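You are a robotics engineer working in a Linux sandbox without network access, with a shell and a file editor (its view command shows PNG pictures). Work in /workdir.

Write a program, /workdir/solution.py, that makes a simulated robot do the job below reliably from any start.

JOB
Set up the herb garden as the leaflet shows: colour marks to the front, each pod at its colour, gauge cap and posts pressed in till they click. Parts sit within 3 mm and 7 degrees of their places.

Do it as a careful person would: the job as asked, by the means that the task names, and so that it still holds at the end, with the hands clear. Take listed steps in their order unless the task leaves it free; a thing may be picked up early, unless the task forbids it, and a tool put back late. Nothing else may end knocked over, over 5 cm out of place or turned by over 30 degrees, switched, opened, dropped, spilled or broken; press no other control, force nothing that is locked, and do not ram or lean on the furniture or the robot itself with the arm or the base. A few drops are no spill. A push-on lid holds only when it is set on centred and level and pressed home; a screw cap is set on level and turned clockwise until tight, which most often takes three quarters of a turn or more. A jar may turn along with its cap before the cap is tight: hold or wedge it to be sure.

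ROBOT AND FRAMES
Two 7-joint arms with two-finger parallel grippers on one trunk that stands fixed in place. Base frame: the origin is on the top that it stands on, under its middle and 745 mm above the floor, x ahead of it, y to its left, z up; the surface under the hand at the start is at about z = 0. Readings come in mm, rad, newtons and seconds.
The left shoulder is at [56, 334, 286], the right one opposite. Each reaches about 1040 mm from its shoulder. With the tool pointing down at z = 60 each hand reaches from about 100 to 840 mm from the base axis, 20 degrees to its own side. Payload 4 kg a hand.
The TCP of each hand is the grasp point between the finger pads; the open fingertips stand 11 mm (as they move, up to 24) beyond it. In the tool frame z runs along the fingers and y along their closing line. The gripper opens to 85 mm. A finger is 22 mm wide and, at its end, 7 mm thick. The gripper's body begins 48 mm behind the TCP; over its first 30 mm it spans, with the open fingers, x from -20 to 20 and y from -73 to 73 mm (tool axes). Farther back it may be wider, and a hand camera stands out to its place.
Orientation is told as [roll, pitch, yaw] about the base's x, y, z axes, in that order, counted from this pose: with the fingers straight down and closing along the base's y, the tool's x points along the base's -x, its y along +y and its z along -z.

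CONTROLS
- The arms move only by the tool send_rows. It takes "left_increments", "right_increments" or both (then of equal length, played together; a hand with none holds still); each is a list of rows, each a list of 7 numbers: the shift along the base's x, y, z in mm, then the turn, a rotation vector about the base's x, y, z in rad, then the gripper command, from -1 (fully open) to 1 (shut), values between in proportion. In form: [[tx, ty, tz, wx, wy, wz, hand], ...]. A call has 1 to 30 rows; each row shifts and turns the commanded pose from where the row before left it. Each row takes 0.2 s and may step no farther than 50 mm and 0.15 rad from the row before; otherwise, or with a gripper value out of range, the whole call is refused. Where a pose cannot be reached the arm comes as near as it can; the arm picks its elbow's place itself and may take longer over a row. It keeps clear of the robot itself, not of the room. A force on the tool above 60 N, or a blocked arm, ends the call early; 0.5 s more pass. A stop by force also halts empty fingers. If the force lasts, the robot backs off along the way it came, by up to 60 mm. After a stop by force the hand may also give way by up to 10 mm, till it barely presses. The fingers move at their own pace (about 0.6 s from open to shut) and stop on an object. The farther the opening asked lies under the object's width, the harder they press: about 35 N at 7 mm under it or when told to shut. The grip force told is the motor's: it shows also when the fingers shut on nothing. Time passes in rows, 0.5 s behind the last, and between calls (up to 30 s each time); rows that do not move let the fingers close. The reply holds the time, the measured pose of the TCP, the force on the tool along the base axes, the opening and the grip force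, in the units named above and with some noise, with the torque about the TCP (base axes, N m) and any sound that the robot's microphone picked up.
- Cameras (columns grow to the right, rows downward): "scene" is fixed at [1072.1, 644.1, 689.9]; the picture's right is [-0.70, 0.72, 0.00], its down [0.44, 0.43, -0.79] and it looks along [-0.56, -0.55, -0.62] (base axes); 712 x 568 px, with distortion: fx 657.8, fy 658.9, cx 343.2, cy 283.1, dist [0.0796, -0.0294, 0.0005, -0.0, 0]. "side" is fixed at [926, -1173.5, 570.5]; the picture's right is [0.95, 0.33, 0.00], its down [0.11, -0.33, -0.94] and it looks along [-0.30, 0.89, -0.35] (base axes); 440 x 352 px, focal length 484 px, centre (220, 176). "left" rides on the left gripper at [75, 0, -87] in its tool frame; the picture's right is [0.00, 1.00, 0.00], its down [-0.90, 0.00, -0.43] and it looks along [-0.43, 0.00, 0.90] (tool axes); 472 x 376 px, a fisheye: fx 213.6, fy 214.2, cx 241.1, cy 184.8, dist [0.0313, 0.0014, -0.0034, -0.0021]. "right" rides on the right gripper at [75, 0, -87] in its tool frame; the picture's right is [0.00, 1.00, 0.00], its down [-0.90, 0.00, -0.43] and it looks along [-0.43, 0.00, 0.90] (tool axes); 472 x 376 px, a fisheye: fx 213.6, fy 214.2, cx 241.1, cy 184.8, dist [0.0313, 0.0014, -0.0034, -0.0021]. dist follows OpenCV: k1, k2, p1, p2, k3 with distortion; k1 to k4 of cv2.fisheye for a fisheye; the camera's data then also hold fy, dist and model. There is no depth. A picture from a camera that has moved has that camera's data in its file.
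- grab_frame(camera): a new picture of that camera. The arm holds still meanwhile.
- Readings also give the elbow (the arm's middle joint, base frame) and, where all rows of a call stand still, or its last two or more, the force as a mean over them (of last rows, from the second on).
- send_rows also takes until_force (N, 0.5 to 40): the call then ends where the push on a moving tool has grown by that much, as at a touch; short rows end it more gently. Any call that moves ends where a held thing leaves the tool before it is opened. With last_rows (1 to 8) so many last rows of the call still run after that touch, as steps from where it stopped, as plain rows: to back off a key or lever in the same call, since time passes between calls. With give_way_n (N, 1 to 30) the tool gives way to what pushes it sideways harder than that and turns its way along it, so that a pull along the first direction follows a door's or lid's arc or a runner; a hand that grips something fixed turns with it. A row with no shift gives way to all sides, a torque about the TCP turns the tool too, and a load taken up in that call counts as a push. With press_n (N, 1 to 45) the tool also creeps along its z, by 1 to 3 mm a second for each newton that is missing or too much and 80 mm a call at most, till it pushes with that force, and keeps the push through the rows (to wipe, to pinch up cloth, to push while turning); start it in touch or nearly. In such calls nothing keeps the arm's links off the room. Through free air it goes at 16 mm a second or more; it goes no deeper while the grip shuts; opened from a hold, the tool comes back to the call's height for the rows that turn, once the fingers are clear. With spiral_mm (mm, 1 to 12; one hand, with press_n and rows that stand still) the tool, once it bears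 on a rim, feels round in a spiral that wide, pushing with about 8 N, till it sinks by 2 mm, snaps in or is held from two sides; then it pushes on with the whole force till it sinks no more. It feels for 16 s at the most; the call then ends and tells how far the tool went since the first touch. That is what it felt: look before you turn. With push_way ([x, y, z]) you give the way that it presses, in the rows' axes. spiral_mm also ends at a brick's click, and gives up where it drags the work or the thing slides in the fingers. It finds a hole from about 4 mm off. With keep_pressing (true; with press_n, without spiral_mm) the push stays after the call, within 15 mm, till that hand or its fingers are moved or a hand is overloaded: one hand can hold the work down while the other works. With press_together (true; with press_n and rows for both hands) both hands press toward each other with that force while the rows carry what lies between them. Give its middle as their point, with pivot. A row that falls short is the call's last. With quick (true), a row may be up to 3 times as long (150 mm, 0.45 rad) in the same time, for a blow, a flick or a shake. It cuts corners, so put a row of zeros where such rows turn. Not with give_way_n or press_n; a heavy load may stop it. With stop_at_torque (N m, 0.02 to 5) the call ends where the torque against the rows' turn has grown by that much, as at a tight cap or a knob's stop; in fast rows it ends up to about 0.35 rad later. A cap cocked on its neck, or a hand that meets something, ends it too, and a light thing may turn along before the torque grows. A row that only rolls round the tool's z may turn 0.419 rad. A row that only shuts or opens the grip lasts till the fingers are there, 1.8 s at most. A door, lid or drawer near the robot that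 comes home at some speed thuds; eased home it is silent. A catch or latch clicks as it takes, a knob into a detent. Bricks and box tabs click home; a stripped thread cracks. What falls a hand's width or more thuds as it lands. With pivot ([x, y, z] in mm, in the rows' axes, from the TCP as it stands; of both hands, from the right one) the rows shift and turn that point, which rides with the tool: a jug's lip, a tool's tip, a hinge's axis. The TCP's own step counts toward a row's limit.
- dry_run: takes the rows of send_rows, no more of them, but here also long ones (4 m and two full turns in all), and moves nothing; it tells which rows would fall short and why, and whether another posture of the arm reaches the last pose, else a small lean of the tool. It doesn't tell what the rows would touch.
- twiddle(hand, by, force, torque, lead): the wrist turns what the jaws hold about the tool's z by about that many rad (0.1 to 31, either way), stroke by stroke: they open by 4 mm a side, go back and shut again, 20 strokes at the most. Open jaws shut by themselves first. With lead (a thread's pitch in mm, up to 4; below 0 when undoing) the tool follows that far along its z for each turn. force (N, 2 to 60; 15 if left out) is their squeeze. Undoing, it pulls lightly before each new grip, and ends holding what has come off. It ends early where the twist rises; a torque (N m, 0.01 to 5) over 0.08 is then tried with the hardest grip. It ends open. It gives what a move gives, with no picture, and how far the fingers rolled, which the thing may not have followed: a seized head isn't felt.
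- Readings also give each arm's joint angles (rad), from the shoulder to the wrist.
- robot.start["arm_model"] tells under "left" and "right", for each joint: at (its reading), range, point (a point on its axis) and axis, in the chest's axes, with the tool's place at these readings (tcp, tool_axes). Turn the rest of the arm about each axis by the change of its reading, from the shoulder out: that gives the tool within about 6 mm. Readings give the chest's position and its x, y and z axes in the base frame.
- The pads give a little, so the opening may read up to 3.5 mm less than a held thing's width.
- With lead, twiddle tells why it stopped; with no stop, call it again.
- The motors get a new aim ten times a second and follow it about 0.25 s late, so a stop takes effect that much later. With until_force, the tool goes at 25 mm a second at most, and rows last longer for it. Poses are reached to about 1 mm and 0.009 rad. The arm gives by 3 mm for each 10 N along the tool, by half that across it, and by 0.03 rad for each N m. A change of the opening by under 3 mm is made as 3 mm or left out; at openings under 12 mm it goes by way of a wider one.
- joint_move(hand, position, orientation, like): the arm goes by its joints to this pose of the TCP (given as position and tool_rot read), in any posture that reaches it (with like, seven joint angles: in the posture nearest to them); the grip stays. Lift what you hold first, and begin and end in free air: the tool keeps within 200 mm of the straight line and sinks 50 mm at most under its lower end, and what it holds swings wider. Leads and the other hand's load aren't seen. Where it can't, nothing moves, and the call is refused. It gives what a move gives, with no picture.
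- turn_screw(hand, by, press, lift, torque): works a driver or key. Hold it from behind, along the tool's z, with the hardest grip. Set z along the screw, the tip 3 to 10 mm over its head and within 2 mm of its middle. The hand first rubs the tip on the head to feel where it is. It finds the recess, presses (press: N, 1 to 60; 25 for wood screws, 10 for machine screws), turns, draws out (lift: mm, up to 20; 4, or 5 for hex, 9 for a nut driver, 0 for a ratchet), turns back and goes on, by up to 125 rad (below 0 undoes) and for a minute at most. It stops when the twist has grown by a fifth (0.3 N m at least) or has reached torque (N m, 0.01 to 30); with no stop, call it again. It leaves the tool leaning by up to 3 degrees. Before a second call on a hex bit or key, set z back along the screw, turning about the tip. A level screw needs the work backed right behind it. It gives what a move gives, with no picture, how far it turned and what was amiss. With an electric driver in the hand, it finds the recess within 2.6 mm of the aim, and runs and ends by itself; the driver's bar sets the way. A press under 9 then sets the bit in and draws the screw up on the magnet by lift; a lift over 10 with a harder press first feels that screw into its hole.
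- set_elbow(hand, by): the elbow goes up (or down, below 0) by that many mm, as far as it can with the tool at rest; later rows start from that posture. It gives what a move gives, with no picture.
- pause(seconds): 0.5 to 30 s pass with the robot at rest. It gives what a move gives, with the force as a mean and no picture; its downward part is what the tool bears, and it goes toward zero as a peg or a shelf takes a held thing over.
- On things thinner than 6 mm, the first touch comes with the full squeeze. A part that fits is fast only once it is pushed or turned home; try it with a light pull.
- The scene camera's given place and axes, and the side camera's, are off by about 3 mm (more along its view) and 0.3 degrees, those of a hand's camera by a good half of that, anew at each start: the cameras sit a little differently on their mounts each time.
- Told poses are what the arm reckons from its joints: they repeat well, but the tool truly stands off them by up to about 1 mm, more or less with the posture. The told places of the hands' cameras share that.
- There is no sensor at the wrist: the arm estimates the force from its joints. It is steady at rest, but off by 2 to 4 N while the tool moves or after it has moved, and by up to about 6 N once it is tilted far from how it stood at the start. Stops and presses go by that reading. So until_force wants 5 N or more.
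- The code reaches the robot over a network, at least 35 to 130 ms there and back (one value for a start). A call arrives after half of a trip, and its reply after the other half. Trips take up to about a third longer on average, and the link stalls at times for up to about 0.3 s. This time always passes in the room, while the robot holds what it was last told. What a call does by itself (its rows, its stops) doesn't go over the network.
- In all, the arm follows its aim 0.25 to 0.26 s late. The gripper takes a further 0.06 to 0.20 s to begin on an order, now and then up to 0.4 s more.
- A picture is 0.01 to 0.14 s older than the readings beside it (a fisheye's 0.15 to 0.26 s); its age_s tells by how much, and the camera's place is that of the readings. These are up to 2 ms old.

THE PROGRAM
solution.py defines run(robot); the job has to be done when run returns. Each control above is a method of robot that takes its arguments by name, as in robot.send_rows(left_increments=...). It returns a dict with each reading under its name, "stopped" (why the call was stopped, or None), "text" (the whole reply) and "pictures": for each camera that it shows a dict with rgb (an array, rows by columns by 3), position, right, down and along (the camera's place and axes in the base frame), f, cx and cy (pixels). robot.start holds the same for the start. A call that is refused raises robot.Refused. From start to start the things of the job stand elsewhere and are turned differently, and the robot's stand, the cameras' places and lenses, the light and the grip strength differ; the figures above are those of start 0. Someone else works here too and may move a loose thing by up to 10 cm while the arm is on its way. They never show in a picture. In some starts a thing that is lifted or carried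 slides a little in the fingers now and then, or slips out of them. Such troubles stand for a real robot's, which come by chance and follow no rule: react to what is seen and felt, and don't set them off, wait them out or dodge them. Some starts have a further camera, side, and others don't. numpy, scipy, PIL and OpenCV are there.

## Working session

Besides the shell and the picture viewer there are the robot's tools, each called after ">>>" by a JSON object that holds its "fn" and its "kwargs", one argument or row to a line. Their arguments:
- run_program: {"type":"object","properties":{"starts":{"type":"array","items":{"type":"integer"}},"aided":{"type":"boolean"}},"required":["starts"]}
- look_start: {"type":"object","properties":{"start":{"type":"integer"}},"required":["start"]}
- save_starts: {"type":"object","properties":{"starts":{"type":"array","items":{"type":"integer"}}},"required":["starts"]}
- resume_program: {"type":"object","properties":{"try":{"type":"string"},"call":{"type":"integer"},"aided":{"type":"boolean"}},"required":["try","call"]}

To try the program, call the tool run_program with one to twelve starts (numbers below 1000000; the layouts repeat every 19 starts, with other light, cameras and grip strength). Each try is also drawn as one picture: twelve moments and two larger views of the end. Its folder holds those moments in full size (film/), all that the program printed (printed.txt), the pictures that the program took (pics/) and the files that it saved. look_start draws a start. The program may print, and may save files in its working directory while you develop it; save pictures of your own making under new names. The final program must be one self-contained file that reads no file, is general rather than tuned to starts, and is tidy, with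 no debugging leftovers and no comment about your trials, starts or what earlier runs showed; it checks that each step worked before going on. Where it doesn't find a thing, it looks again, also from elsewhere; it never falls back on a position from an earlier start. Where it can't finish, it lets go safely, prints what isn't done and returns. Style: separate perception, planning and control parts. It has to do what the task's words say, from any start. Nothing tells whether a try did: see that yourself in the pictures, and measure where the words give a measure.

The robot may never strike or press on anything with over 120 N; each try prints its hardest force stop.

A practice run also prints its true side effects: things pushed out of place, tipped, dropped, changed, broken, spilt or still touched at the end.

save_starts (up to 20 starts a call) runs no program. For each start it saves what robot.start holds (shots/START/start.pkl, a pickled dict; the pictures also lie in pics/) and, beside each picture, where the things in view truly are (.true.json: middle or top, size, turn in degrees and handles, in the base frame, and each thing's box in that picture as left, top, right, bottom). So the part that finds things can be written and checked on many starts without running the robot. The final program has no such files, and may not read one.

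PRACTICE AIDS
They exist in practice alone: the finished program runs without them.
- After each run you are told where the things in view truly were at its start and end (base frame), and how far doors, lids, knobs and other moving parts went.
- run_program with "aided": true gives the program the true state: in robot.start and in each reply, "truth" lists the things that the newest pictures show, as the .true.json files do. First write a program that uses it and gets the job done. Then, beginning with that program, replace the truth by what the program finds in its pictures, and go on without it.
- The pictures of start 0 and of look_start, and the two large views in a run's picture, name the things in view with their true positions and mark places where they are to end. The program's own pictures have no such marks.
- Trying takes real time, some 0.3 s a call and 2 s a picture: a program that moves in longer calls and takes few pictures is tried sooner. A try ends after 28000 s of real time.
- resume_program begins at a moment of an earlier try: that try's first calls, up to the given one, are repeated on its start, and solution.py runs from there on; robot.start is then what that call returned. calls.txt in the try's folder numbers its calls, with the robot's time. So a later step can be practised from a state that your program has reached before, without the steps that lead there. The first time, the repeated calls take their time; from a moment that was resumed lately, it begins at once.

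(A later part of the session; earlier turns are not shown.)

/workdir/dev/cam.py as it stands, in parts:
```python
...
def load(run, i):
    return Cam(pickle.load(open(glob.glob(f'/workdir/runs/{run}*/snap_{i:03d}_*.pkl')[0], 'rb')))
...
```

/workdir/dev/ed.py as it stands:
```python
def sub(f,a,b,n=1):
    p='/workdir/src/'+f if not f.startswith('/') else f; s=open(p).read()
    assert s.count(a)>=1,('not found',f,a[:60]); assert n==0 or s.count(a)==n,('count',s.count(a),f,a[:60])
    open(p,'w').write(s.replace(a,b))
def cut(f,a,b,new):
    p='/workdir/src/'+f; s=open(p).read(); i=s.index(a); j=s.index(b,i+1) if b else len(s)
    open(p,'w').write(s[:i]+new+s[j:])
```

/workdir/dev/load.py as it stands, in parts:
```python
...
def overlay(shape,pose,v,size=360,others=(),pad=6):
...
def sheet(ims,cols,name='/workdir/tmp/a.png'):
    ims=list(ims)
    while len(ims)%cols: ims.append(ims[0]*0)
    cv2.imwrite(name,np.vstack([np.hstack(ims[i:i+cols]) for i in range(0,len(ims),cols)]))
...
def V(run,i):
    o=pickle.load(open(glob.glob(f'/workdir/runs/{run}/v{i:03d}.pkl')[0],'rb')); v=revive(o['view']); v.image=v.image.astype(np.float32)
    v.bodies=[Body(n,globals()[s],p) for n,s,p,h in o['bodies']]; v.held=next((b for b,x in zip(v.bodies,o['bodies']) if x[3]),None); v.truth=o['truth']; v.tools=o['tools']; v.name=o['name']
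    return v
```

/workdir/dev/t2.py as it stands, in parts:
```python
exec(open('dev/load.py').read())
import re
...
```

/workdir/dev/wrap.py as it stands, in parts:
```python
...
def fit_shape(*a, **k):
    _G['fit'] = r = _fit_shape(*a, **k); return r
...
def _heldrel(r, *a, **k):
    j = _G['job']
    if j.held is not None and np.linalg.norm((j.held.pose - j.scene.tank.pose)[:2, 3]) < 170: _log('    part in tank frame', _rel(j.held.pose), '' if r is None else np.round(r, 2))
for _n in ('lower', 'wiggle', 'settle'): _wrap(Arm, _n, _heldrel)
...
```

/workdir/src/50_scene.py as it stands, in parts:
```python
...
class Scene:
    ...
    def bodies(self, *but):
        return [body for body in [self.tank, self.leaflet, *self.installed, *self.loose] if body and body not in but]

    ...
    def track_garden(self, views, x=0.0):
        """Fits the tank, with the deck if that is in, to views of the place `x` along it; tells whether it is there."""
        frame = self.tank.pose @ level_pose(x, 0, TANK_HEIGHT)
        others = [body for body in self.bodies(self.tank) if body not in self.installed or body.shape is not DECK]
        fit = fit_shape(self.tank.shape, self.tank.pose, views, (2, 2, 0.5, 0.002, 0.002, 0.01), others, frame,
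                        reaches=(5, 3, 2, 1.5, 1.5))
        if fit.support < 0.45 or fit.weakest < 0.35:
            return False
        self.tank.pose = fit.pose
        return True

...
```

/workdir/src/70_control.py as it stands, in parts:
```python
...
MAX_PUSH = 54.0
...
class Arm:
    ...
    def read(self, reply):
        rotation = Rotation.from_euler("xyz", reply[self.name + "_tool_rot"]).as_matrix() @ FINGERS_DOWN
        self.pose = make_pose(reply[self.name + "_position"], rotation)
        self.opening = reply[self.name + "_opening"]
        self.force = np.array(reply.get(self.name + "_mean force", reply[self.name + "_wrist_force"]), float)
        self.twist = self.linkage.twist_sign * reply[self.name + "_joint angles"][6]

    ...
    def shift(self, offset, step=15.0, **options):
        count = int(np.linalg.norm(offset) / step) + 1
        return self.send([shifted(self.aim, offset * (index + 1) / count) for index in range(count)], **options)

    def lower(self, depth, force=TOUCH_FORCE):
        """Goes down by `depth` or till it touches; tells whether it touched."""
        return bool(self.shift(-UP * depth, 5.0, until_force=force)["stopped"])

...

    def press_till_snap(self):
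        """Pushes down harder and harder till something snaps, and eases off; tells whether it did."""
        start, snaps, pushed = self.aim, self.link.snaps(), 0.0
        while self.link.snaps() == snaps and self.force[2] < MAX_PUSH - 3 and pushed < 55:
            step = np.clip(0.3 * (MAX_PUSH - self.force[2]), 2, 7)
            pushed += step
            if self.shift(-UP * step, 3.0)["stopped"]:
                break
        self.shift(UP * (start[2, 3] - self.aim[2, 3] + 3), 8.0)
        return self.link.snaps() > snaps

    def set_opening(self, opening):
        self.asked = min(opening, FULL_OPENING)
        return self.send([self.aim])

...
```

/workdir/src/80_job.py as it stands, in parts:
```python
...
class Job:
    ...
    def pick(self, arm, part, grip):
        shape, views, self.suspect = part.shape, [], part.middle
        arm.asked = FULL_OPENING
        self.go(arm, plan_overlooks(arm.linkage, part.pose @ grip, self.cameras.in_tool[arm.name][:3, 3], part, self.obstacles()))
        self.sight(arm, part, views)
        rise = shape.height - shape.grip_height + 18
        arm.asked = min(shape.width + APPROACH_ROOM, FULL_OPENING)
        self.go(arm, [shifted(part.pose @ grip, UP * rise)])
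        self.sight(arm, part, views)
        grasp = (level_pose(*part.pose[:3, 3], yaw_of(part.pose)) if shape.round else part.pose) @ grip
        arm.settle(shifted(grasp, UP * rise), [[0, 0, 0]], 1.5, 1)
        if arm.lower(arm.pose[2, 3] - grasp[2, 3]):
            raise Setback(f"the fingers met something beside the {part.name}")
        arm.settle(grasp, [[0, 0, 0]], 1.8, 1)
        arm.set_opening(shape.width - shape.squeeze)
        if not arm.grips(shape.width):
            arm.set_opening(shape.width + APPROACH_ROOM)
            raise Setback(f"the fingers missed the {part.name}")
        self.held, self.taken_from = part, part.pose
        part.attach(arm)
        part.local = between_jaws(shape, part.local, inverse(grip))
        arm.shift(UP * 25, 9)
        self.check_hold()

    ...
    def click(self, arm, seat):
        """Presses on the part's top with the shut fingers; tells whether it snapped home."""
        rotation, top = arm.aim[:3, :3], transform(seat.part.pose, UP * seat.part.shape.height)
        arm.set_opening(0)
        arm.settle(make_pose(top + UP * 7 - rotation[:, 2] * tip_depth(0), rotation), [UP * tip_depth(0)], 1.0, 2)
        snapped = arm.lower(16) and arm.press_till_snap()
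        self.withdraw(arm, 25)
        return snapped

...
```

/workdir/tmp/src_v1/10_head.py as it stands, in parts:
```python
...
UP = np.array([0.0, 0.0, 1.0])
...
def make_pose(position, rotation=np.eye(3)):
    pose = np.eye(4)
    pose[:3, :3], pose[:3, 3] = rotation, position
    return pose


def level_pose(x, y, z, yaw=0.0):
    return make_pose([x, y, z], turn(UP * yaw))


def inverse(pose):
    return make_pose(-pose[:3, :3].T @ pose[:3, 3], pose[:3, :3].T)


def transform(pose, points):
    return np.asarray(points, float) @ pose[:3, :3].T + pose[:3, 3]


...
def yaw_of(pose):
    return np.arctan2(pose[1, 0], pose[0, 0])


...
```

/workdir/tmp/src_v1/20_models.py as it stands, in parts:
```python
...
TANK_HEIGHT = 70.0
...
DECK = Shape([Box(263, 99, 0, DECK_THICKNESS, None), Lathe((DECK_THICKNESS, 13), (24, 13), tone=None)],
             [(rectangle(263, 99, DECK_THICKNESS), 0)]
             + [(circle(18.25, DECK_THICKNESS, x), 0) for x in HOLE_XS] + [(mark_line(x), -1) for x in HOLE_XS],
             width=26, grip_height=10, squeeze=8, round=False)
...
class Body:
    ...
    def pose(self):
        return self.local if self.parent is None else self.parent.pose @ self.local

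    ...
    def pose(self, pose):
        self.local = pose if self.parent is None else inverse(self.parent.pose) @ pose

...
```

>>> {"fn": "run_program", "kwargs": {
  "starts": [1,2],
  "aided": true
}}

```text
start 1: the program ran to its end; ended at 556 s after 381 calls; force stops 0; side effects: none; picture: runs/009_start1/film.png
truly, at the start (base frame, mm): herb garden tank middle [461.0, -50.0, 35.0], turned 66.0 degrees; planting deck middle [419.0, -448.0, 24.0], turned -176.0 degrees; level float middle [334.0, 298.0, 51.0], turned 91.0 degrees; pod basket middle [592.0, 228.0, 27.0], turned 91.0 degrees; basil pod middle [463.0, 301.0, 31.0], turned 91.0 degrees; pod dome middle [589.0, 378.0, 26.0], turned 91.0 degrees; pod basket middle [528.0, 227.0, 27.0], turned 91.0 degrees; chive pod middle [591.0, 303.0, 31.0], turned 91.0 degrees; pod dome middle [525.0, 377.0, 26.0], turned 91.0 degrees; pod basket middle [464.0, 226.0, 27.0], turned 91.0 degrees; dill pod middle [399.0, 300.0, 31.0], turned 91.0 degrees; pod dome middle [461.0, 376.0, 26.0], turned 91.0 degrees; pod basket middle [400.0, 225.0, 27.0], turned 91.0 degrees; chilli pod middle [527.0, 302.0, 31.0], turned 91.0 degrees; pod dome middle [397.0, 375.0, 26.0], turned 91.0 degrees; grow lamp middle [440.0, -331.0, 28.0], turned -176.0 degrees
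truly, at the end (base frame, mm): herb garden tank middle [461.0, -50.0, 35.0], turned 66.0 degrees; planting deck middle [461.0, -49.0, 74.0], turned 66.0 degrees; level float middle [461.0, -49.0, 53.0], turned 52.0 degrees; pod basket middle [419.0, -145.0, 61.0], turned 52.0 degrees; basil pod middle [419.0, -144.0, 68.0], turned 22.0 degrees; pod dome middle [418.0, -145.0, 92.0], turned 7.0 degrees; pod basket middle [443.0, -93.0, 61.0], turned 5.0 degrees; chive pod middle [442.0, -93.0, 68.0], turned 5.0 degrees; pod dome middle [443.0, -93.0, 92.0], turned -11.0 degrees; pod basket middle [480.0, -5.0, 61.0], turned -24.0 degrees; dill pod middle [479.0, -5.0, 68.0], turned 52.0 degrees; pod dome middle [480.0, -6.0, 92.0], turned -4.0 degrees; pod basket middle [503.0, 47.0, 61.0], turned 36.0 degrees; chilli pod middle [502.0, 47.0, 68.0], turned 66.0 degrees; pod dome middle [503.0, 47.0, 92.0], turned 22.0 degrees; grow lamp middle [461.0, -49.0, 226.0], turned -114.0 degrees
t499.7 Setback: the post does not go in.
t555.7 Not sure: no click was heard from the cap.
t555.7 Not sure: no click was heard from the post.
t555.7 Not sure: no click was heard from the post.
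t555.7 The herb garden is set up.

start 2: the program ran to its end; ended at 643 s after 425 calls; force stops 0; side effects: none; picture: runs/009_start2/film.png
truly, at the start (base frame, mm): herb garden tank middle [525.0, -80.0, 35.0], turned -89.0 degrees; planting deck middle [494.0, -478.0, 24.0], turned 177.0 degrees; level float middle [394.0, 253.0, 51.0], turned 89.0 degrees; pod basket middle [650.0, 175.0, 27.0], turned 89.0 degrees; basil pod middle [523.0, 251.0, 31.0], turned 89.0 degrees; pod dome middle [652.0, 325.0, 26.0], turned 89.0 degrees; pod basket middle [586.0, 176.0, 27.0], turned 89.0 degrees; chive pod middle [651.0, 250.0, 31.0], turned 89.0 degrees; pod dome middle [588.0, 326.0, 26.0], turned 89.0 degrees; pod basket middle [522.0, 177.0, 27.0], turned 89.0 degrees; dill pod middle [459.0, 252.0, 31.0], turned 89.0 degrees; pod dome middle [524.0, 326.0, 26.0], turned 89.0 degrees; pod basket middle [458.0, 177.0, 27.0], turned 89.0 degrees; chilli pod middle [587.0, 251.0, 31.0], turned 89.0 degrees; pod dome middle [460.0, 327.0, 26.0], turned 89.0 degrees; grow lamp middle [528.0, -365.0, 28.0], turned 177.0 degrees
truly, at the end (base frame, mm): herb garden tank middle [525.0, -80.0, 35.0], turned -89.0 degrees; planting deck middle [526.0, -79.0, 74.0], turned -89.0 degrees; level float middle [526.0, -80.0, 53.0], turned 60.0 degrees; pod basket middle [525.0, -33.0, 61.0], turned 33.0 degrees; basil pod middle [523.0, 25.0, 68.0], turned 38.0 degrees; pod dome middle [462.0, 153.0, 29.0], turned 74.0 degrees; pod basket middle [526.0, -127.0, 61.0], turned 60.0 degrees; chive pod middle [525.0, -34.0, 68.0], turned 33.0 degrees; pod dome middle [525.0, -33.0, 92.0], turned 14.0 degrees; pod basket middle [524.0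, 25.0, 61.0], turned 63.0 degrees; dill pod middle [526.0, -126.0, 68.0], turned 61.0 degrees; pod dome middle [526.0, -127.0, 92.0], turned 15.0 degrees; pod basket middle [528.0, -183.0, 61.0], turned 46.0 degrees; chilli pod middle [527.0, -184.0, 68.0], turned 45.0 degrees; pod dome middle [528.0, -183.0, 92.0], turned 136.0 degrees; grow lamp middle [525.0, -86.0, 177.0], turned -89.0 degrees
t414.3 Setback: the left arm fell short.
t429.8 Setback: the left arm fell short.
t466.1 Setback: the post does not go in.
t500.6 Setback: the post does not go in.
t535.7 Setback: the post does not go in.
t642.8 Not sure: no click was heard from the cap.
t642.8 Not sure: the dome is not plainly seen at its place.
t642.8 Not sure: the dome is not plainly seen at its place.
t642.8 Not sure: the post is not plainly seen at its place.
t642.8 Not sure: no click was heard from the post.
t642.8 The herb garden is set up.
```

```bash
cd /workdir; ls -la --time-style=full-iso runs/009_start1/v001.pkl runs/009_start1/log.txt runs/009_start2/v001.pkl runs/009_start2/log.txt | cut -c30-; cat > dev/blk.sh <<'E'
#!/bin/bash
# blk.sh run pattern [nth]: print the block of the log
awk -v p="$2" -v n="${3:-1}" '/^==/{on=0} $0 ~ "^== " p {c++; if(c==n) on=1} on' /workdir/runs/$1/log.txt | sed -E 's/  +/ /g; s/\[ /[/g; s/w\[-?0\. -?0\. -?0\.\] ?//; s/until_force/uf/' | cut -c1-${W:-150}
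E
chmod +x dev/blk.sh; dev/blk.sh 009_start1 cap | tail -22; grep -c . runs/009_start1/log.txt; grep -E "ODD|SLID|STOP|heard'" runs/009_start*/log.txt | cut -c1-170
```

```text
052 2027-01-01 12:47:15.046587056 +0000 runs/009_start1/log.txt
110 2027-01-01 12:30:42.376510311 +0000 runs/009_start1/v001.pkl
288 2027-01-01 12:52:46.293447522 +0000 runs/009_start2/log.txt
110 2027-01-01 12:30:42.395387173 +0000 runs/009_start2/v001.pkl
 if j.held is not None and np.linalg.norm((j.held.pose - j.scene.tank.pose)[:2, 3]) < 170: _log(' part in tank frame', _rel(j.held.pose), '' if r is N
 ~~~~~~~~^^^^^^
 return _wrapfunc(a, 'round', decimals=decimals, out=out)
 return _wrapit(obj, method, *args, **kwds)
 result = getattr(arr, method)(*args, **kwds)
numpy._core._exceptions._UFuncOutputCastingError: Cannot cast ufunc 'multiply' output from dtype('float64') to dtype('bool') with casting rule 'same_k

 #89 t133.9 r n1 d[0. 0. 0.] -> [462.2, -49.2, 108.8] F[0.8 2.2 -1.5] o40.8/0.0 
 #90 t135.3 r n4 d[0. 0. 46.] -> [462.2, -49.2, 155.2] F[0.8 -0.8 -0.7] o40.8/0.1 
 pic 28 right #91
 garden True 0.72/0.68/806 [461.8 -49.2 -0.3] yaw 66.17 tilt [2. 0.]
 seated True edge 0.54 0.65/0.48/77 [0.3 -0.7 69.7] yaw -15.00 tilt [-3. 10.]
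 #92 t136.7 r n1 d[0. 0. 0.] -> [462.3, -49.2, 154.9] F[1. -0.8 -0.5] o0.0/24.0 
 #93 t138.0 r n4 d[0. 0. -16.] {'uf': 8.0} -> [462.7, -49.1, 141.0] F[0.2 -0.5 4.7] o0.0/25.9 
 #94 t139.0 r n2 d[0. 0. 25.] -> [461.8, -49.8, 163.9] F[1.4 0.9 -1.2] o0.0/23.7 
 #95 t139.9 r n1 d[0. 0. 0.] -> [461.9, -49.7, 163.7] F[1.5 1.1 -0.9] o0.0/23.6 
 #96 t141.3 r n4 d[0. 0. -16.] {'uf': 8.0} -> [462.2, -49.7, 147.8] F[1.7 1. -1.9] o0.0/23.8 
 #97 t142.3 r n2 d[0. 0. 25.] -> [462.1, -49.7, 173.6] F[1.6 0.7 -1.2] o0.0/23.3 
 saved state 3 at call 97
851
runs/009_start1/log.txt:    true held - belief, tool axes [ 3.   1.2 -0.8] tilt 0 vs 0.3 SLID
runs/009_start1/log.txt:   #258 t377.4 l n3 d[0. 0. 0.] w[ 0.  0. -0.] {'press_n': 10, 'spiral_mm': 4} -> [443.5, -92.8, 94.8] F[-1.   1.2  7.7] o47.9/9.6 STOP stopped in
runs/009_start1/log.txt:    ODD tank [461.0, -50.0, 35.0] yaw 66.0 tilt 0 true - belief [6. 3. 3.]
runs/009_start1/log.txt:    ODD deck [461.0, -49.0, 74.0] yaw 66.0 tilt 0 true - belief [6. 4. 1.]
runs/009_start1/log.txt:    ODD float [461.0, -49.0, 53.0] yaw 52.0 tilt 0 true - belief [6. 4. 2.]
runs/009_start1/log.txt:    ODD basket [419.0, -145.0, 61.0] yaw 52.0 tilt 0 true - belief [9. 8. 2.]
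runs/009_start1/log.txt:    ODD green pod [419.0, -144.0, 68.0] yaw 22.0 tilt 0 true - belief [9. 9. 1.]
runs/009_start1/log.txt:    ODD dome [418.0, -145.0, 92.0] yaw 7.0 tilt 0 true - belief [8. 8. 1.]
runs/009_start1/log.txt:    ODD basket [443.0, -93.0, 61.0] yaw 5.0 tilt 0 true - belief [8. 5. 2.]
runs/009_start1/log.txt:    ODD purple pod [442.0, -93.0, 68.0] yaw 5.0 tilt 0 true - belief [7. 5. 1.]
runs/009_start1/log.txt:    ODD dome [443.0, -93.0, 92.0] yaw -11.0 tilt 0 true - belief [8. 5. 1.]
runs/009_start1/log.txt:    ODD basket [480.0, -5.0, 61.0] yaw -24.0 tilt 0 true - belief [5. 4. 2.]
runs/009_start2/log.txt:   #56 t88.1 r n3 d[0. 0. 0.] w[0. 0. 0.] {'press_n': 10, 'spiral_mm': 4} -> [525.4, -79.7, 94.5] F[-1.  -0.1  5.9] o26.0/33.5 STOP stopped in row
runs/009_start2/log.txt:    true held - belief, tool axes [-0.5  0.2  3.2] tilt 0 vs 0.5 SLID
runs/009_start2/log.txt:    ODD dome [526.0, -127.0, 92.0] yaw 15.0 tilt 0 true - belief [-1. -0.  1.]
runs/009_start2/log.txt:    ODD tank [525.0, -80.0, 35.0] yaw -89.0 tilt 0 true - belief [-0.  0.  0.]
runs/009_start2/log.txt:    ODD deck [526.0, -79.0, 74.0] yaw -89.0 tilt 0 true - belief [1. 1. 1.]
runs/009_start2/log.txt:    ODD float [526.0, -80.0, 53.0] yaw 60.0 tilt 0 true - belief [1. 0. 1.]
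runs/009_start2/log.txt:    ODD basket [525.0, -31.0, 61.0] yaw 32.0 tilt 0 true - belief [1. 2. 1.]
runs/009_start2/log.txt:    ODD green pod [524.0, 25.0, 68.0] yaw 45.0 tilt 0 true - belief [1. 2. 0.]
runs/009_start2/log.txt:    ODD dome [524.0, 25.0, 92.0] yaw 30.0 tilt 0 true - belief [1. 2. 1.]
runs/009_start2/log.txt:    ODD basket [526.0, -127.0, 61.0] yaw 60.0 tilt 0 true - belief [-0. -0.  1.]
runs/009_start2/log.txt:    ODD purple pod [525.0, -32.0, 68.0] yaw 32.0 tilt 0 true - belief [1. 1. 1.]
runs/009_start2/log.txt:    ODD dome [525.0, -31.0, 92.0] yaw 14.0 tilt 0 true - belief [1. 2. 1.]
runs/009_start2/log.txt:    ODD basket [524.0, 25.0, 61.0] yaw 75.0 tilt 0 true - belief [1. 2. 1.]
runs/009_start2/log.txt:    ODD yellow pod [526.0, -127.0, 68.0] yaw 61.0 tilt 0 true - belief [-0. -0.  1.]
runs/009_start2/log.txt:    ODD basket [527.0, -184.0, 61.0] yaw 46.0 tilt 0 true - belief [-1. -0.  1.]
runs/009_start2/log.txt:    ODD red pod [526.0, -184.0, 68.0] yaw 45.0 tilt 0 true - belief [-2. -0.  1.]
runs/009_start2/log.txt:    ODD dome [528.0, -184.0, 92.0] yaw 136.0 tilt 0 true - belief [ 0. -0.  3.]
runs/009_start2/log.txt:   #315 t431.5 l n6 d[ 0.  0. 80.] w[0. 0. 0.]  -> [528.3, 4.4, 281.8] F[ 0.  -1.2 -0.2] o18.0/30.7  {'heard': 'thud'}
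runs/009_start2/log.txt:    ODD basket [525.0, -33.0, 61.0] yaw 33.0 tilt 0 true - belief [-4. 15. -1.]
runs/009_start2/log.txt:    ODD dome [462.0, 153.0, 29.0] yaw 73.0 tilt 90 true - belief [-66. 152. -59.]
runs/009_start2/log.txt:    ODD purple pod [526.0, -34.0, 68.0] yaw 33.0 tilt 0 true - belief [-3. 14. -0.]
runs/009_start2/log.txt:    ODD dome [525.0, -33.0, 92.0] yaw 14.0 tilt 0 true - belief [-4. 15.  5.]
runs/009_start2/log.txt:    ODD basket [528.0, -183.0, 61.0] yaw 46.0 tilt 0 true - belief [-3. -6. -1.]
runs/009_start2/log.txt:    ODD dome [528.0, -183.0, 92.0] yaw 136.0 tilt 0 true - belief [-3. -7.  6.]
runs/009_start2/log.txt:   #402 t613.5 r n3 d[ 0.  0. -7.] w[0. 0. 0.]  -> [529.3, -228.0, 251.8] F[-6.7  0.3 24.1] o0.0/33.9  {'heard': 'snap'}
runs/009_start2/log.txt:    ODD lamp [525.0, -84.0, 185.0] yaw -89.0 tilt 17 true - belief [ -1.  -5. -40.]
```

View /workdir/runs/009_start2/film.png

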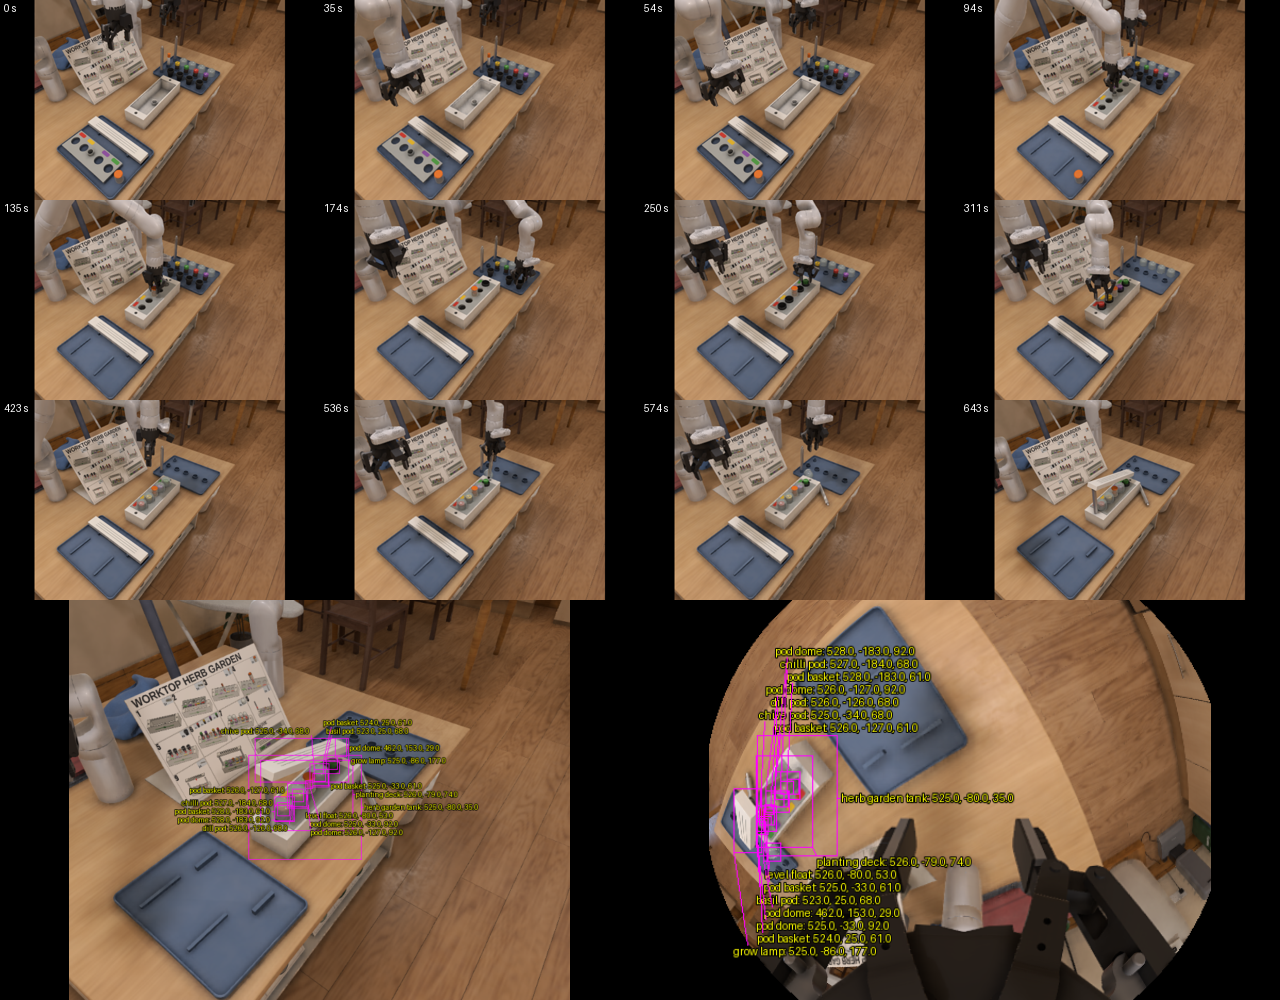

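```bash
cd /workdir && sed -i "s/'' if r is None else np.round(r, 2))/'' if r is None else round(float(r), 2))/" dev/wrap.py; for r in runs/009_start*; do grep -vE '^\s*(File|~|\^|return|result|numpy|wrapper|try:|if j.held|$)' $r/log.txt | grep -v '^ *[~^]' > tmp/l; mv tmp/l $r/log.txt; done; grep -E "^==|garden|seated|!!" runs/009_start2/log.txt | sed -n '30,75p' | sed -E 's/  +/ /g; s/\[ /[/g' | cut -c1-120; dev/blk.sh 009_start2 post 1 | grep -v ODD;  dev/blk.sh 009_start2 recover 1 | grep -v ODD; dev/blk.sh 009_start2 post 2 | grep -v ODD
```

```text
 garden True 0.79/0.76/489 [526.1 -79.1 -0.4] yaw -88.79 tilt [1. -1.]
 garden True 0.75/0.72/556 [526.1 -79.4 -0.5] yaw -88.76 tilt [1. -1.]
 seated True edge 0.63 0.82/0.74/90 [-103.7 -0.6 41.3] yaw 45.00 tilt [-2. 3.]
== purple pod -47.0 t251.2 cpu 38
 garden True 0.78/0.76/488 [525.8 -79.2 -0.5] yaw -88.75 tilt [1. -1.]
 garden True 0.72/0.71/531 [525.9 -79.5 -1. ] yaw -88.75 tilt [1. -1.]
 seated True edge 0.63 0.94/0.89/90 [-46.9 0.6 41.6] yaw 30.00 tilt [-3. -4.]
== yellow pod 47.0 t269.7 cpu 38
 garden True 0.83/0.81/509 [525.8 -79.2 -0.7] yaw -88.75 tilt [1. -2.]
 garden True 0.74/0.66/552 [525.7 -79.3 -0.9] yaw -88.77 tilt [1. -2.]
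 seated True edge 0.67 0.96/0.88/89 [47. 0.9 42.3] yaw 60.00 tilt [-2. -6.]
== red pod 104.0 t290.2 cpu 39
 garden True 0.85/0.84/371 [525.3 -79.2 -0.7] yaw -88.71 tilt [2. -2.]
 garden True 0.80/0.71/411 [525.1 -79.2 -1. ] yaw -88.73 tilt [1. -2.]
 seated True edge 0.73 0.86/0.77/87 [104.7 -0.9 40.6] yaw 45.00 tilt [-5. 5.]
== dome -104.0 t311.0 cpu 40
 garden True 0.74/0.72/481 [525.8 -78.9 -0.8] yaw -88.76 tilt [2. -2.]
 garden True 0.76/0.72/570 [525.9 -79.4 -1.1] yaw -88.76 tilt [1. -2.]
 seated True edge 0.30 0.64/0.57/66 [-104.7 0.4 71.3] yaw 30.01 tilt [13. -6.]
== dome -47.0 t331.6 cpu 41
 garden True 0.74/0.72/477 [525.8 -79.1 -0.9] yaw -88.78 tilt [2. -2.]
 garden True 0.78/0.74/563 [525.3 -78.8 -0.9] yaw -88.79 tilt [2. -2.]
 seated True edge 0.48 0.95/0.78/57 [-47. 0.8 74.3] yaw 15.01 tilt [1. -13.]
== dome 47.0 t352.1 cpu 42
 garden True 0.74/0.64/570 [525.3 -79.6 -0.5] yaw -88.75 tilt [2. -2.]
 garden True 0.72/0.58/635 [525.2 -80. -0.1] yaw -88.77 tilt [2. -2.]
 seated False edge 0.48 0.67/0.53/69 [46.9 -0.3 71.5] yaw 15.11 tilt [-11. 5.]
== dome 104.0 t374.2 cpu 43
 garden True 0.85/0.78/333 [525.4 -82.3 1.3] yaw -88.60 tilt [2. -2.]
 garden True 0.57/0.50/437 [524.5 -87.7 4.6] yaw -88.69 tilt [2. -2.]
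 seated False edge 0.28 0.49/0.33/47 [92.4 -0. 60.6] yaw 133.05 tilt [2. 0.]
== post -148.5 t397.9 cpu 44
!! Setback: the left arm fell short.
== recover t414.3
 garden True 0.49/0.38/1091 [529.5 -87.8 13.6] yaw -88.93 tilt [2. -2.]
== post -148.5 t422.6 cpu 45
!! Setback: the left arm fell short.
== recover t429.8
 garden False 0.40/0.20/1252 [529.9 -87.9 33.6] yaw -88.93 tilt [1. -1.]
 garden True 0.88/0.86/986 [525.8 -78.9 0. ] yaw -88.91 tilt [1. -0.]
== post -148.5 t438.1 cpu 47
 garden True 0.82/0.76/519 [527.2 -78.7 0.2] yaw -88.73 tilt [1. 0.]
!! Setback: the post does not go in.
== recover t466.1
 garden True 0.88/0.82/1009 [526. -79.3 0.2] yaw -88.92 tilt [1. 0.]
== post -148.5 t473.9 cpu 48
== post -148.5 t397.9 cpu 44
 choose post [395. 328. 5.] left pitch 0.0 cost 0.1
 #296 t402.8 l n19 d[-198.4 529.7 72.7] w[127. 125. 1024.] -> [328.5, 347.2, 233.6] F[-0.2 -0.5 -1.2] o85.2/0.1 
 pic 78 left #297
 refine True post edge 0.47 [395.2 328.3 4.7] yaw 0.00 tilt [-1. -0.]
 #298 t404.2 l n4 d[65.4 -17.6 -9.8] -> [393.7, 329.2, 223.0] F[0.2 0.4 0.1] o31.9/0.0 
 pic 79 left #299
 refine True post edge 0.38 [395.3 328.1 4.8] yaw 0.00 tilt [-2. 1.]
 #300 t405.4 l n2 d[0.7 -0.8 0. ] -> [394.5, 328.4, 224.3] F[-0.2 0.8 0.5] o31.9/0.1 
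 #301 t408.5 l n13 d[0. 0. -61.3] {'uf': 8.0} -> [394.8, 328.3, 162.4] F[-0.1 -0.3 -0.2] o31.9/0.1 
 #302 t409.6 l n1 d[0. 0. 0.] -> [394.8, 328.2, 162.5] F[-0.1 -0.3 -0.1] o18.0/29.7 
 #303 t410.8 l n3 d[0. 0. 25.] -> [394.0, 328.2, 187.6] F[-0.2 0.9 -1.4] o18.0/30.1 
 #305 t414.3 l n14 d[126.1 -288.6 64.6] w[5. 13. -503.] -> [522.4, 38.4, 266.3] F[-1.4 1.8 21.9] o18.0/30.3 
!! Setback: the left arm fell short.
== recover t414.3
 saved state 16 at call 305
 #306 t415.4 l n2 d[0. 0. 16.] -> [520.8, 39.9, 267.7] F[0.5 0.2 -1.4] o18.0/30.8 
 #307 t419.4 l n17 d[-89. 371. 98.] w[-5. 1. 961.] -> [431.8, 410.3, 366.4] F[-0.1 1.9 -0.8] o18.0/30.4 
 #309 t422.6 r n13 d[141.5 455.9 -78.8] w[-0. 0. 1092.] -> [515.0, -92.7, 286.9] F[-1.1 1.3 2. ] o85.2/0.1 
 pic 80 right #310
 pic 81 scene #311
 garden True 0.49/0.38/1091 [529.5 -87.8 13.6] yaw -88.93 tilt [2. -2.]
== post -148.5 t422.6 cpu 45
 #312 t425.6 r n10 d[-82.7 -316.8 78.8] w[-0. 0. -692.] -> [431.7, -410.2, 365.7] F[1.6 1.4 0.8] o85.2/0.0 
 #314 t429.8 l n18 d[96.1 -406.2 -165.4] w[8. -2. -697.] -> [528.8, -1.3, 219.0] F[-0.8 -1.9 26.5] o18.0/30.6 
!! Setback: the left arm fell short.
```

```bash
cd /workdir && cat > tmp/e1.py <<'E'
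exec(open('/workdir/dev/ed.py').read())
sub('10_head.py', '''def transform(pose, points):''', '''def squared(pose):
    """The pose without the rounding errors that products of poses pile up."""
    return make_pose(pose[:3, 3], Rotation.from_matrix(pose[:3, :3]).as_matrix())


def levelled(pose, z):
    return level_pose(pose[0, 3], pose[1, 3], z, yaw_of(pose))


def transform(pose, points):''')
sub('20_models.py', "self.local = pose if self.parent is None else inverse(self.parent.pose) @ pose", "self.local = squared(pose if self.parent is None else inverse(self.parent.pose) @ pose)")
sub('50_scene.py', '''        frame = self.tank.pose @ level_pose(x, 0, TANK_HEIGHT)
        others = [body for body in self.bodies(self.tank) if body not in self.installed or body.shape is not DECK]
        fit = fit_shape(self.tank.shape, self.tank.pose, views, (2, 2, 0.5, 0.002, 0.002, 0.01), others, frame,
                        reaches=(5, 3, 2, 1.5, 1.5))''', '''        pose = levelled(self.tank.pose, 0)
        others = [body for body in self.bodies(self.tank) if body not in self.installed or body.shape is not DECK]
        fit = fit_shape(self.tank.shape, pose, views, (2, 2, 0.5, 0.002, 0.002, 0.01), others,
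                        pose @ level_pose(x, 0, TANK_HEIGHT), reaches=(5, 3, 2, 1.5, 1.5))''')
sub('80_job.py', "grasp = (level_pose(*part.pose[:3, 3], yaw_of(part.pose)) if shape.round else part.pose) @ grip", "grasp = (levelled(part.pose, part.pose[2, 3]) if shape.round else part.pose) @ grip")
sub('80_job.py', "        snapped = arm.lower(16) and arm.press_till_snap()\n", "        arm.lower(12)\n        snapped = arm.press_till_snap()\n")
cut('70_control.py', '    def press_till_snap', '    def set_opening', '''    def press_till_snap(self):
        """Pushes down harder and harder till something snaps, and eases off; tells whether it did."""
        start, snaps, level = self.aim, self.link.snaps(), self.pose[2, 3]
        for _ in range(12):
            if self.link.snaps() > snaps or self.force[2] > MAX_PUSH - 3 or self.pose[2, 3] < level - 10:
                break
            if self.shift(-UP * np.clip(0.3 * (MAX_PUSH - self.force[2]), 2, 7), 3.0)["stopped"]:
                break
        self.shift(UP * (start[2, 3] - self.aim[2, 3] + 3), 8.0)
        return self.link.snaps() > snaps

''')
E
python tmp/e1.py; dev/build.sh dev/wrap.py; dev/blk.sh 009_start1 dome 2 | grep -v ODD;  grep -E "true held|  held" runs/009_start*/log.txt | sed -E 's/.*log.txt://; s/true held - belief, tool axes//; s/  +/ /g; s/\[ /[/g' | paste - - | cut -c1-130 | head -34
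```

```text
1809 solution.py
== dome -47.0 t345.8 cpu 41
 choose dome [524. 376. 4.] left pitch 0.0 cost 2.0
 #244 t350.8 l n18 d[41. 537.5 -51.2] w[-1. -1. 1462.] -> [458.4, 394.9, 107.9] F[1.6 1. 0.1] o84.7/0.0 
 pic 65 left #245
 refine True dome edge 0.37 [526.5 378.2 4.2] yaw -0.00 tilt [0. 0.]
 #246 t352.4 l n4 d[67.9 -18. -20.8] -> [526.2, 376.2, 86.6] F[-1.4 0.1 -0.8] o62.9/0.1 
 pic 66 left #247
 refine True dome edge 0.40 [523. 378.7 3.4] yaw 0.00 tilt [-0. 0.]
 #248 t353.6 l n2 d[-3.5 1.3 -0.4] -> [523.1, 378.0, 86.6] F[-0.4 0. 1.2] o62.9/0.0 
 #249 t356.4 l n11 d[0. 0. -50.2] {'uf': 8.0} -> [522.7, 378.0, 35.2] F[-2.1 -1.5 0.4] o62.9/0.0 
 #250 t357.4 l n1 d[0. 0. 0.] -> [522.8, 378.0, 35.6] F[-1.9 -1.4 0.6] o47.6/7.2 
 #251 t358.6 l n3 d[0. 0. 25.] -> [523.0, 378.6, 60.8] F[2.6 1.2 -1.4] o47.6/7.7 
 #253 t363.1 l n19 d[-81.9 -471.1 100.1] w[1. 1. -1728.] -> [440.7, -94.0, 161.4] F[-1.2 1.1 -0.1] o47.6/7.7 
 pic 67 left #254
 true held - belief, tool axes [3. 1.2 -0.8] tilt 0 vs 0.3 SLID
 held True 0.45/0.39/64 moved [0. 0. 0.] [-0. 0. 0.]
 garden True 0.80/0.75/540 [460.3 -48.4 -0.4] yaw 66.20 tilt [2. -0.]
 #255 t364.6 l n4 d[0.3 2.3 -31.6] -> [441.7, -90.5, 129.1] F[-2.8 -1.4 0.3] o47.6/7.6 
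 #256 t365.6 l n2 d[-0.1 -0.7 0.5] -> [441.1, -91.5, 129.9] F[-2.8 -0.9 -1.2] o47.6/6.7 
 part in tank frame [-47.3 0.4 98. ] yaw -164.92 tilt [-1. 2.] 0.47
 #257 t367.6 l n7 d[0. 0. -30.] {'uf': 5.0} -> [441.5, -91.9, 110.5] F[-4.2 1.2 -0.6] o48.3/10.2 TOUCH 
 #258 t377.4 l n3 d[0. 0. 0.] {'press_n': 10, 'spiral_mm': 4} -> [443.5, -92.8, 94.8] F[-1. 1.2 7.7] o47.9/9.6 STOP stopped in row 3 (left hand): it s
 part in tank frame [-47.5 -2.3 62.9] yaw -163.78 tilt [-2. 0.] 
 #259 t378.9 l n1 d[0. 0. 0.] -> [443.5, -92.8, 94.8] F[0. 1. 1.3] o57.5/0.1 
 #260 t380.3 l n4 d[0. 0. 54.] -> [443.6, -92.2, 148.8] F[0.4 0.9 -3.3] o57.5/0.1 
 pic 68 left #261
 garden True 0.68/0.66/602 [460.1 -48.1 -0.2] yaw 66.21 tilt [2. -0.]
 seated True edge 0.45 0.52/0.46/67 [-47.1 -0.1 69.5] yaw -165.00 tilt [1. 1.]
 saved state 13 at call 261
 [-0.9 1. -0.5] tilt 0 vs 0.2	 held True 0.58/0.48/513 moved [-0.1 0.4 -0.4] [-3. 1. 9.]
 [0.2 0.8 -0.5] tilt 1 vs 0.1	 held True 0.56/0.47/64 moved [-0.3 0.1 -0. ] [-1. -2. -0.]
 held True 0.36/0.30/59 moved [-0. -0. -0.] [0. -0. -0.]	 [0.8 1.4 1.5] tilt 0 vs 0.1
 held False 0.18/0.08/123 moved [0. 0. 0.] [0. 0. 0.]	 [1.2 0.6 0.4] tilt 0 vs 0.2
 held False 0.17/0.10/124 moved [0. 0. 0.] [0. 0. 0.]	 [0. 0.5 0.3] tilt 0 vs 0.2
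 held False 0.22/0.13/127 moved [0. 0. 0.] [0. 0. 0.]	 [-1. -0.2 0.5] tilt 0 vs 0.2
 held True 0.38/0.25/126 moved [0.1 0.2 0.1] [-0. 0. 0.]	 [1.2 0.4 -0. ] tilt 0 vs 0.2
 held True 0.35/0.13/86 moved [-0. 0. 0.] [-0. -0. 0.]	 [0.5 0.4 -0.1] tilt 0 vs 0.3
 held True 0.36/0.12/84 moved [-0.1 0.1 -0.1] [-0. -0. 0.]	 [1. 0.4 1.2] tilt 1 vs 0.1
 held False 0.29/0.14/84 moved [0. 0. 0.] [0. 0. 0.]	 [1.1 -0.2 0.7] tilt 1 vs 0.2
 held True 0.41/0.26/88 moved [-0. 0.1 0. ] [-0. -1. -0.]	 [0.8 0.7 1.7] tilt 0 vs 0.2
 held True 0.31/0.23/64 moved [0. -0. 0.] [0. 0. -0.]	 [3. 1.2 -0.8] tilt 0 vs 0.3 SLID
 held True 0.45/0.39/64 moved [0. 0. 0.] [-0. 0. 0.]	 [0.4 0.3 -0.6] tilt 0 vs 0.3
 held True 0.40/0.32/65 moved [-0.1 -0. -0.1] [0. -1. 0.]	 [-0.8 1. 1. ] tilt 0 vs 0.3
 held True 0.52/0.43/64 moved [0. -0. -0.] [0. 0. -0.]	 held True 0.63/0.58/83 moved [0.2 0.1 -0. ] [-0. 1. -0.]
 held True 0.51/0.48/81 moved [-0. 0.3 -0. ] [-1. -0. -0.]	 held True 0.42/0.38/83 moved [-0. 0.4 0. ] [-1. -0. 0.]
 [-1. -0.2 -0.2] tilt 0 vs 0.2	 held True 0.48/0.00/303 moved [0. 0.1 -0. ] [-0. 1. 12.]
 [-0.6 -0.1 -0.1] tilt 1 vs 0.2	 held True 0.47/0.24/379 moved [0.5 0.1 0.1] [-1. 3. 8.]
 [0.2 0.7 -1.1] tilt 1 vs 0.2	 held True 0.51/0.21/65 moved [0.2 0.1 0.2] [-0. 0. -0.]
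 held True 0.52/0.26/61 moved [0. -0. 0.] [0. 1. 0.]	 [-1.2 0.5 1.6] tilt 1 vs 0.6
 held True 0.45/0.27/129 moved [0.1 0.1 0.1] [-0. 0. 0.]	 [-0.3 0.1 -0.4] tilt 0 vs 0.5
 held True 0.61/0.57/128 moved [-0.2 0.1 -0.1] [-0. -2. 0.]	 [-0.6 0.7 0.3] tilt 1 vs 0.4
 held True 0.63/0.56/125 moved [-0.2 0.1 -0.2] [-0. -2. -0.]	 [0.4 0.3 0.1] tilt 0 vs 0.1
 held True 0.41/0.24/128 moved [0.4 0. 0.2] [0. 3. 0.]	 [-0.3 0.7 -0.6] tilt 1 vs 0.7
 held True 0.78/0.68/86 moved [-0.2 0.1 -0.2] [-0. -1. 0.]	 [0.2 0.2 -0.1] tilt 0 vs 0.5
 held True 0.76/0.59/86 moved [-0.1 0.1 -0. ] [-0. -0. 0.]	 [-0.3 1.1 -0.1] tilt 0 vs 0.4
 held True 0.74/0.65/86 moved [-0. 0. -0.] [-0. -0. 0.]	 [-0.4 1.2 -0.8] tilt 2 vs 0.6
 held True 0.73/0.60/86 moved [-0.3 0.1 -0.2] [-0. -2. -0.]	 [-0.5 0.2 3.2] tilt 0 vs 0.5 SLID
 held True 0.66/0.50/64 moved [0.1 0.1 0. ] [-0. 1. 0.]	 [-1.4 0.2 -1. ] tilt 0 vs 0.5
 held True 0.39/0.25/64 moved [-0.3 0. -0.2] [-0. -2. 0.]	 [1. 0.4 -1.2] tilt 0 vs 0.5
 held True 0.41/0.28/63 moved [0.1 -0. 0.1] [0. 1. 0.]	 [-0. 1. 1.2] tilt 0 vs 0.5
 held True 0.40/0.22/63 moved [0.1 -0. 0.1] [0. 1. 0.]	 held True 0.46/0.22/84 moved [0. -0.2 0.1] [1. -0. -0.]
 held True 0.35/0.29/84 moved [-0. 0. -0.] [0. 0. 0.]	 held False 0.30/0.19/84 moved [0. 0. 0.] [0. 0. 0.]
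 held True 0.36/0.28/84 moved [0. -0. -0.] [0. 0. -0.]	 held True 0.74/0.41/82 moved [0.2 0.1 0. ] [-1. 1. 0.]
```

```bash
cd /workdir && grep -E "calib" runs/009_start*/log.txt | cut -c1-200; cat > dev/t3.py <<'E'
exec(open('dev/load.py').read())
import re
run=sys.argv[1]; ims=[]
for f in sorted(glob.glob(f'runs/{run}/v*.pkl')):
    n=int(f[-7:-4]); v=V(run,n)
    if v.held is not None and v.name in v.tools:
        im=overlay(v.held.shape,v.held.pose,v,300,pad=25); cv2.putText(im,f'{n} {v.held.name}',(4,14),0,.5,(0,255,255),1); ims.append(im)
a=[int(x) for x in sys.argv[2:]]
sheet([ims[i] for i in a] if a else ims,5)
E
python dev/t3.py 009_start1 1 2 3 5 7 9 11 12 13 15
```

```text
runs/009_start1/log.txt: calib 1.00/0.99/1839 (array([ 0.25, -0.64,  0.1 ]), array([-1.6,  0.5,  0.1])) tank [461.2 -49.   -0. ] yaw 66.27 tilt [ 0. -0.]
runs/009_start1/log.txt: calib 0.91/0.88/1815 (array([ 2.27,  1.3 , -1.45]), array([-1.6,  1.7,  0.3])) tank [460.9 -49.   -0.1] yaw 66.29 tilt [ 0. -0.]
runs/009_start2/log.txt: calib 0.99/0.98/1816 (array([ 0.87,  1.05, -0.33]), array([-1.4,  0.1, -0.1])) tank [525.4 -79.5  -0.3] yaw 91.16 tilt [-0. -0.]
runs/009_start2/log.txt: calib 1.00/1.00/1855 (array([-0.27,  1.54, -0.83]), array([-3.3,  1.7,  0.9])) tank [525.9 -79.2  -0.3] yaw 91.24 tilt [-0.  0.]
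```

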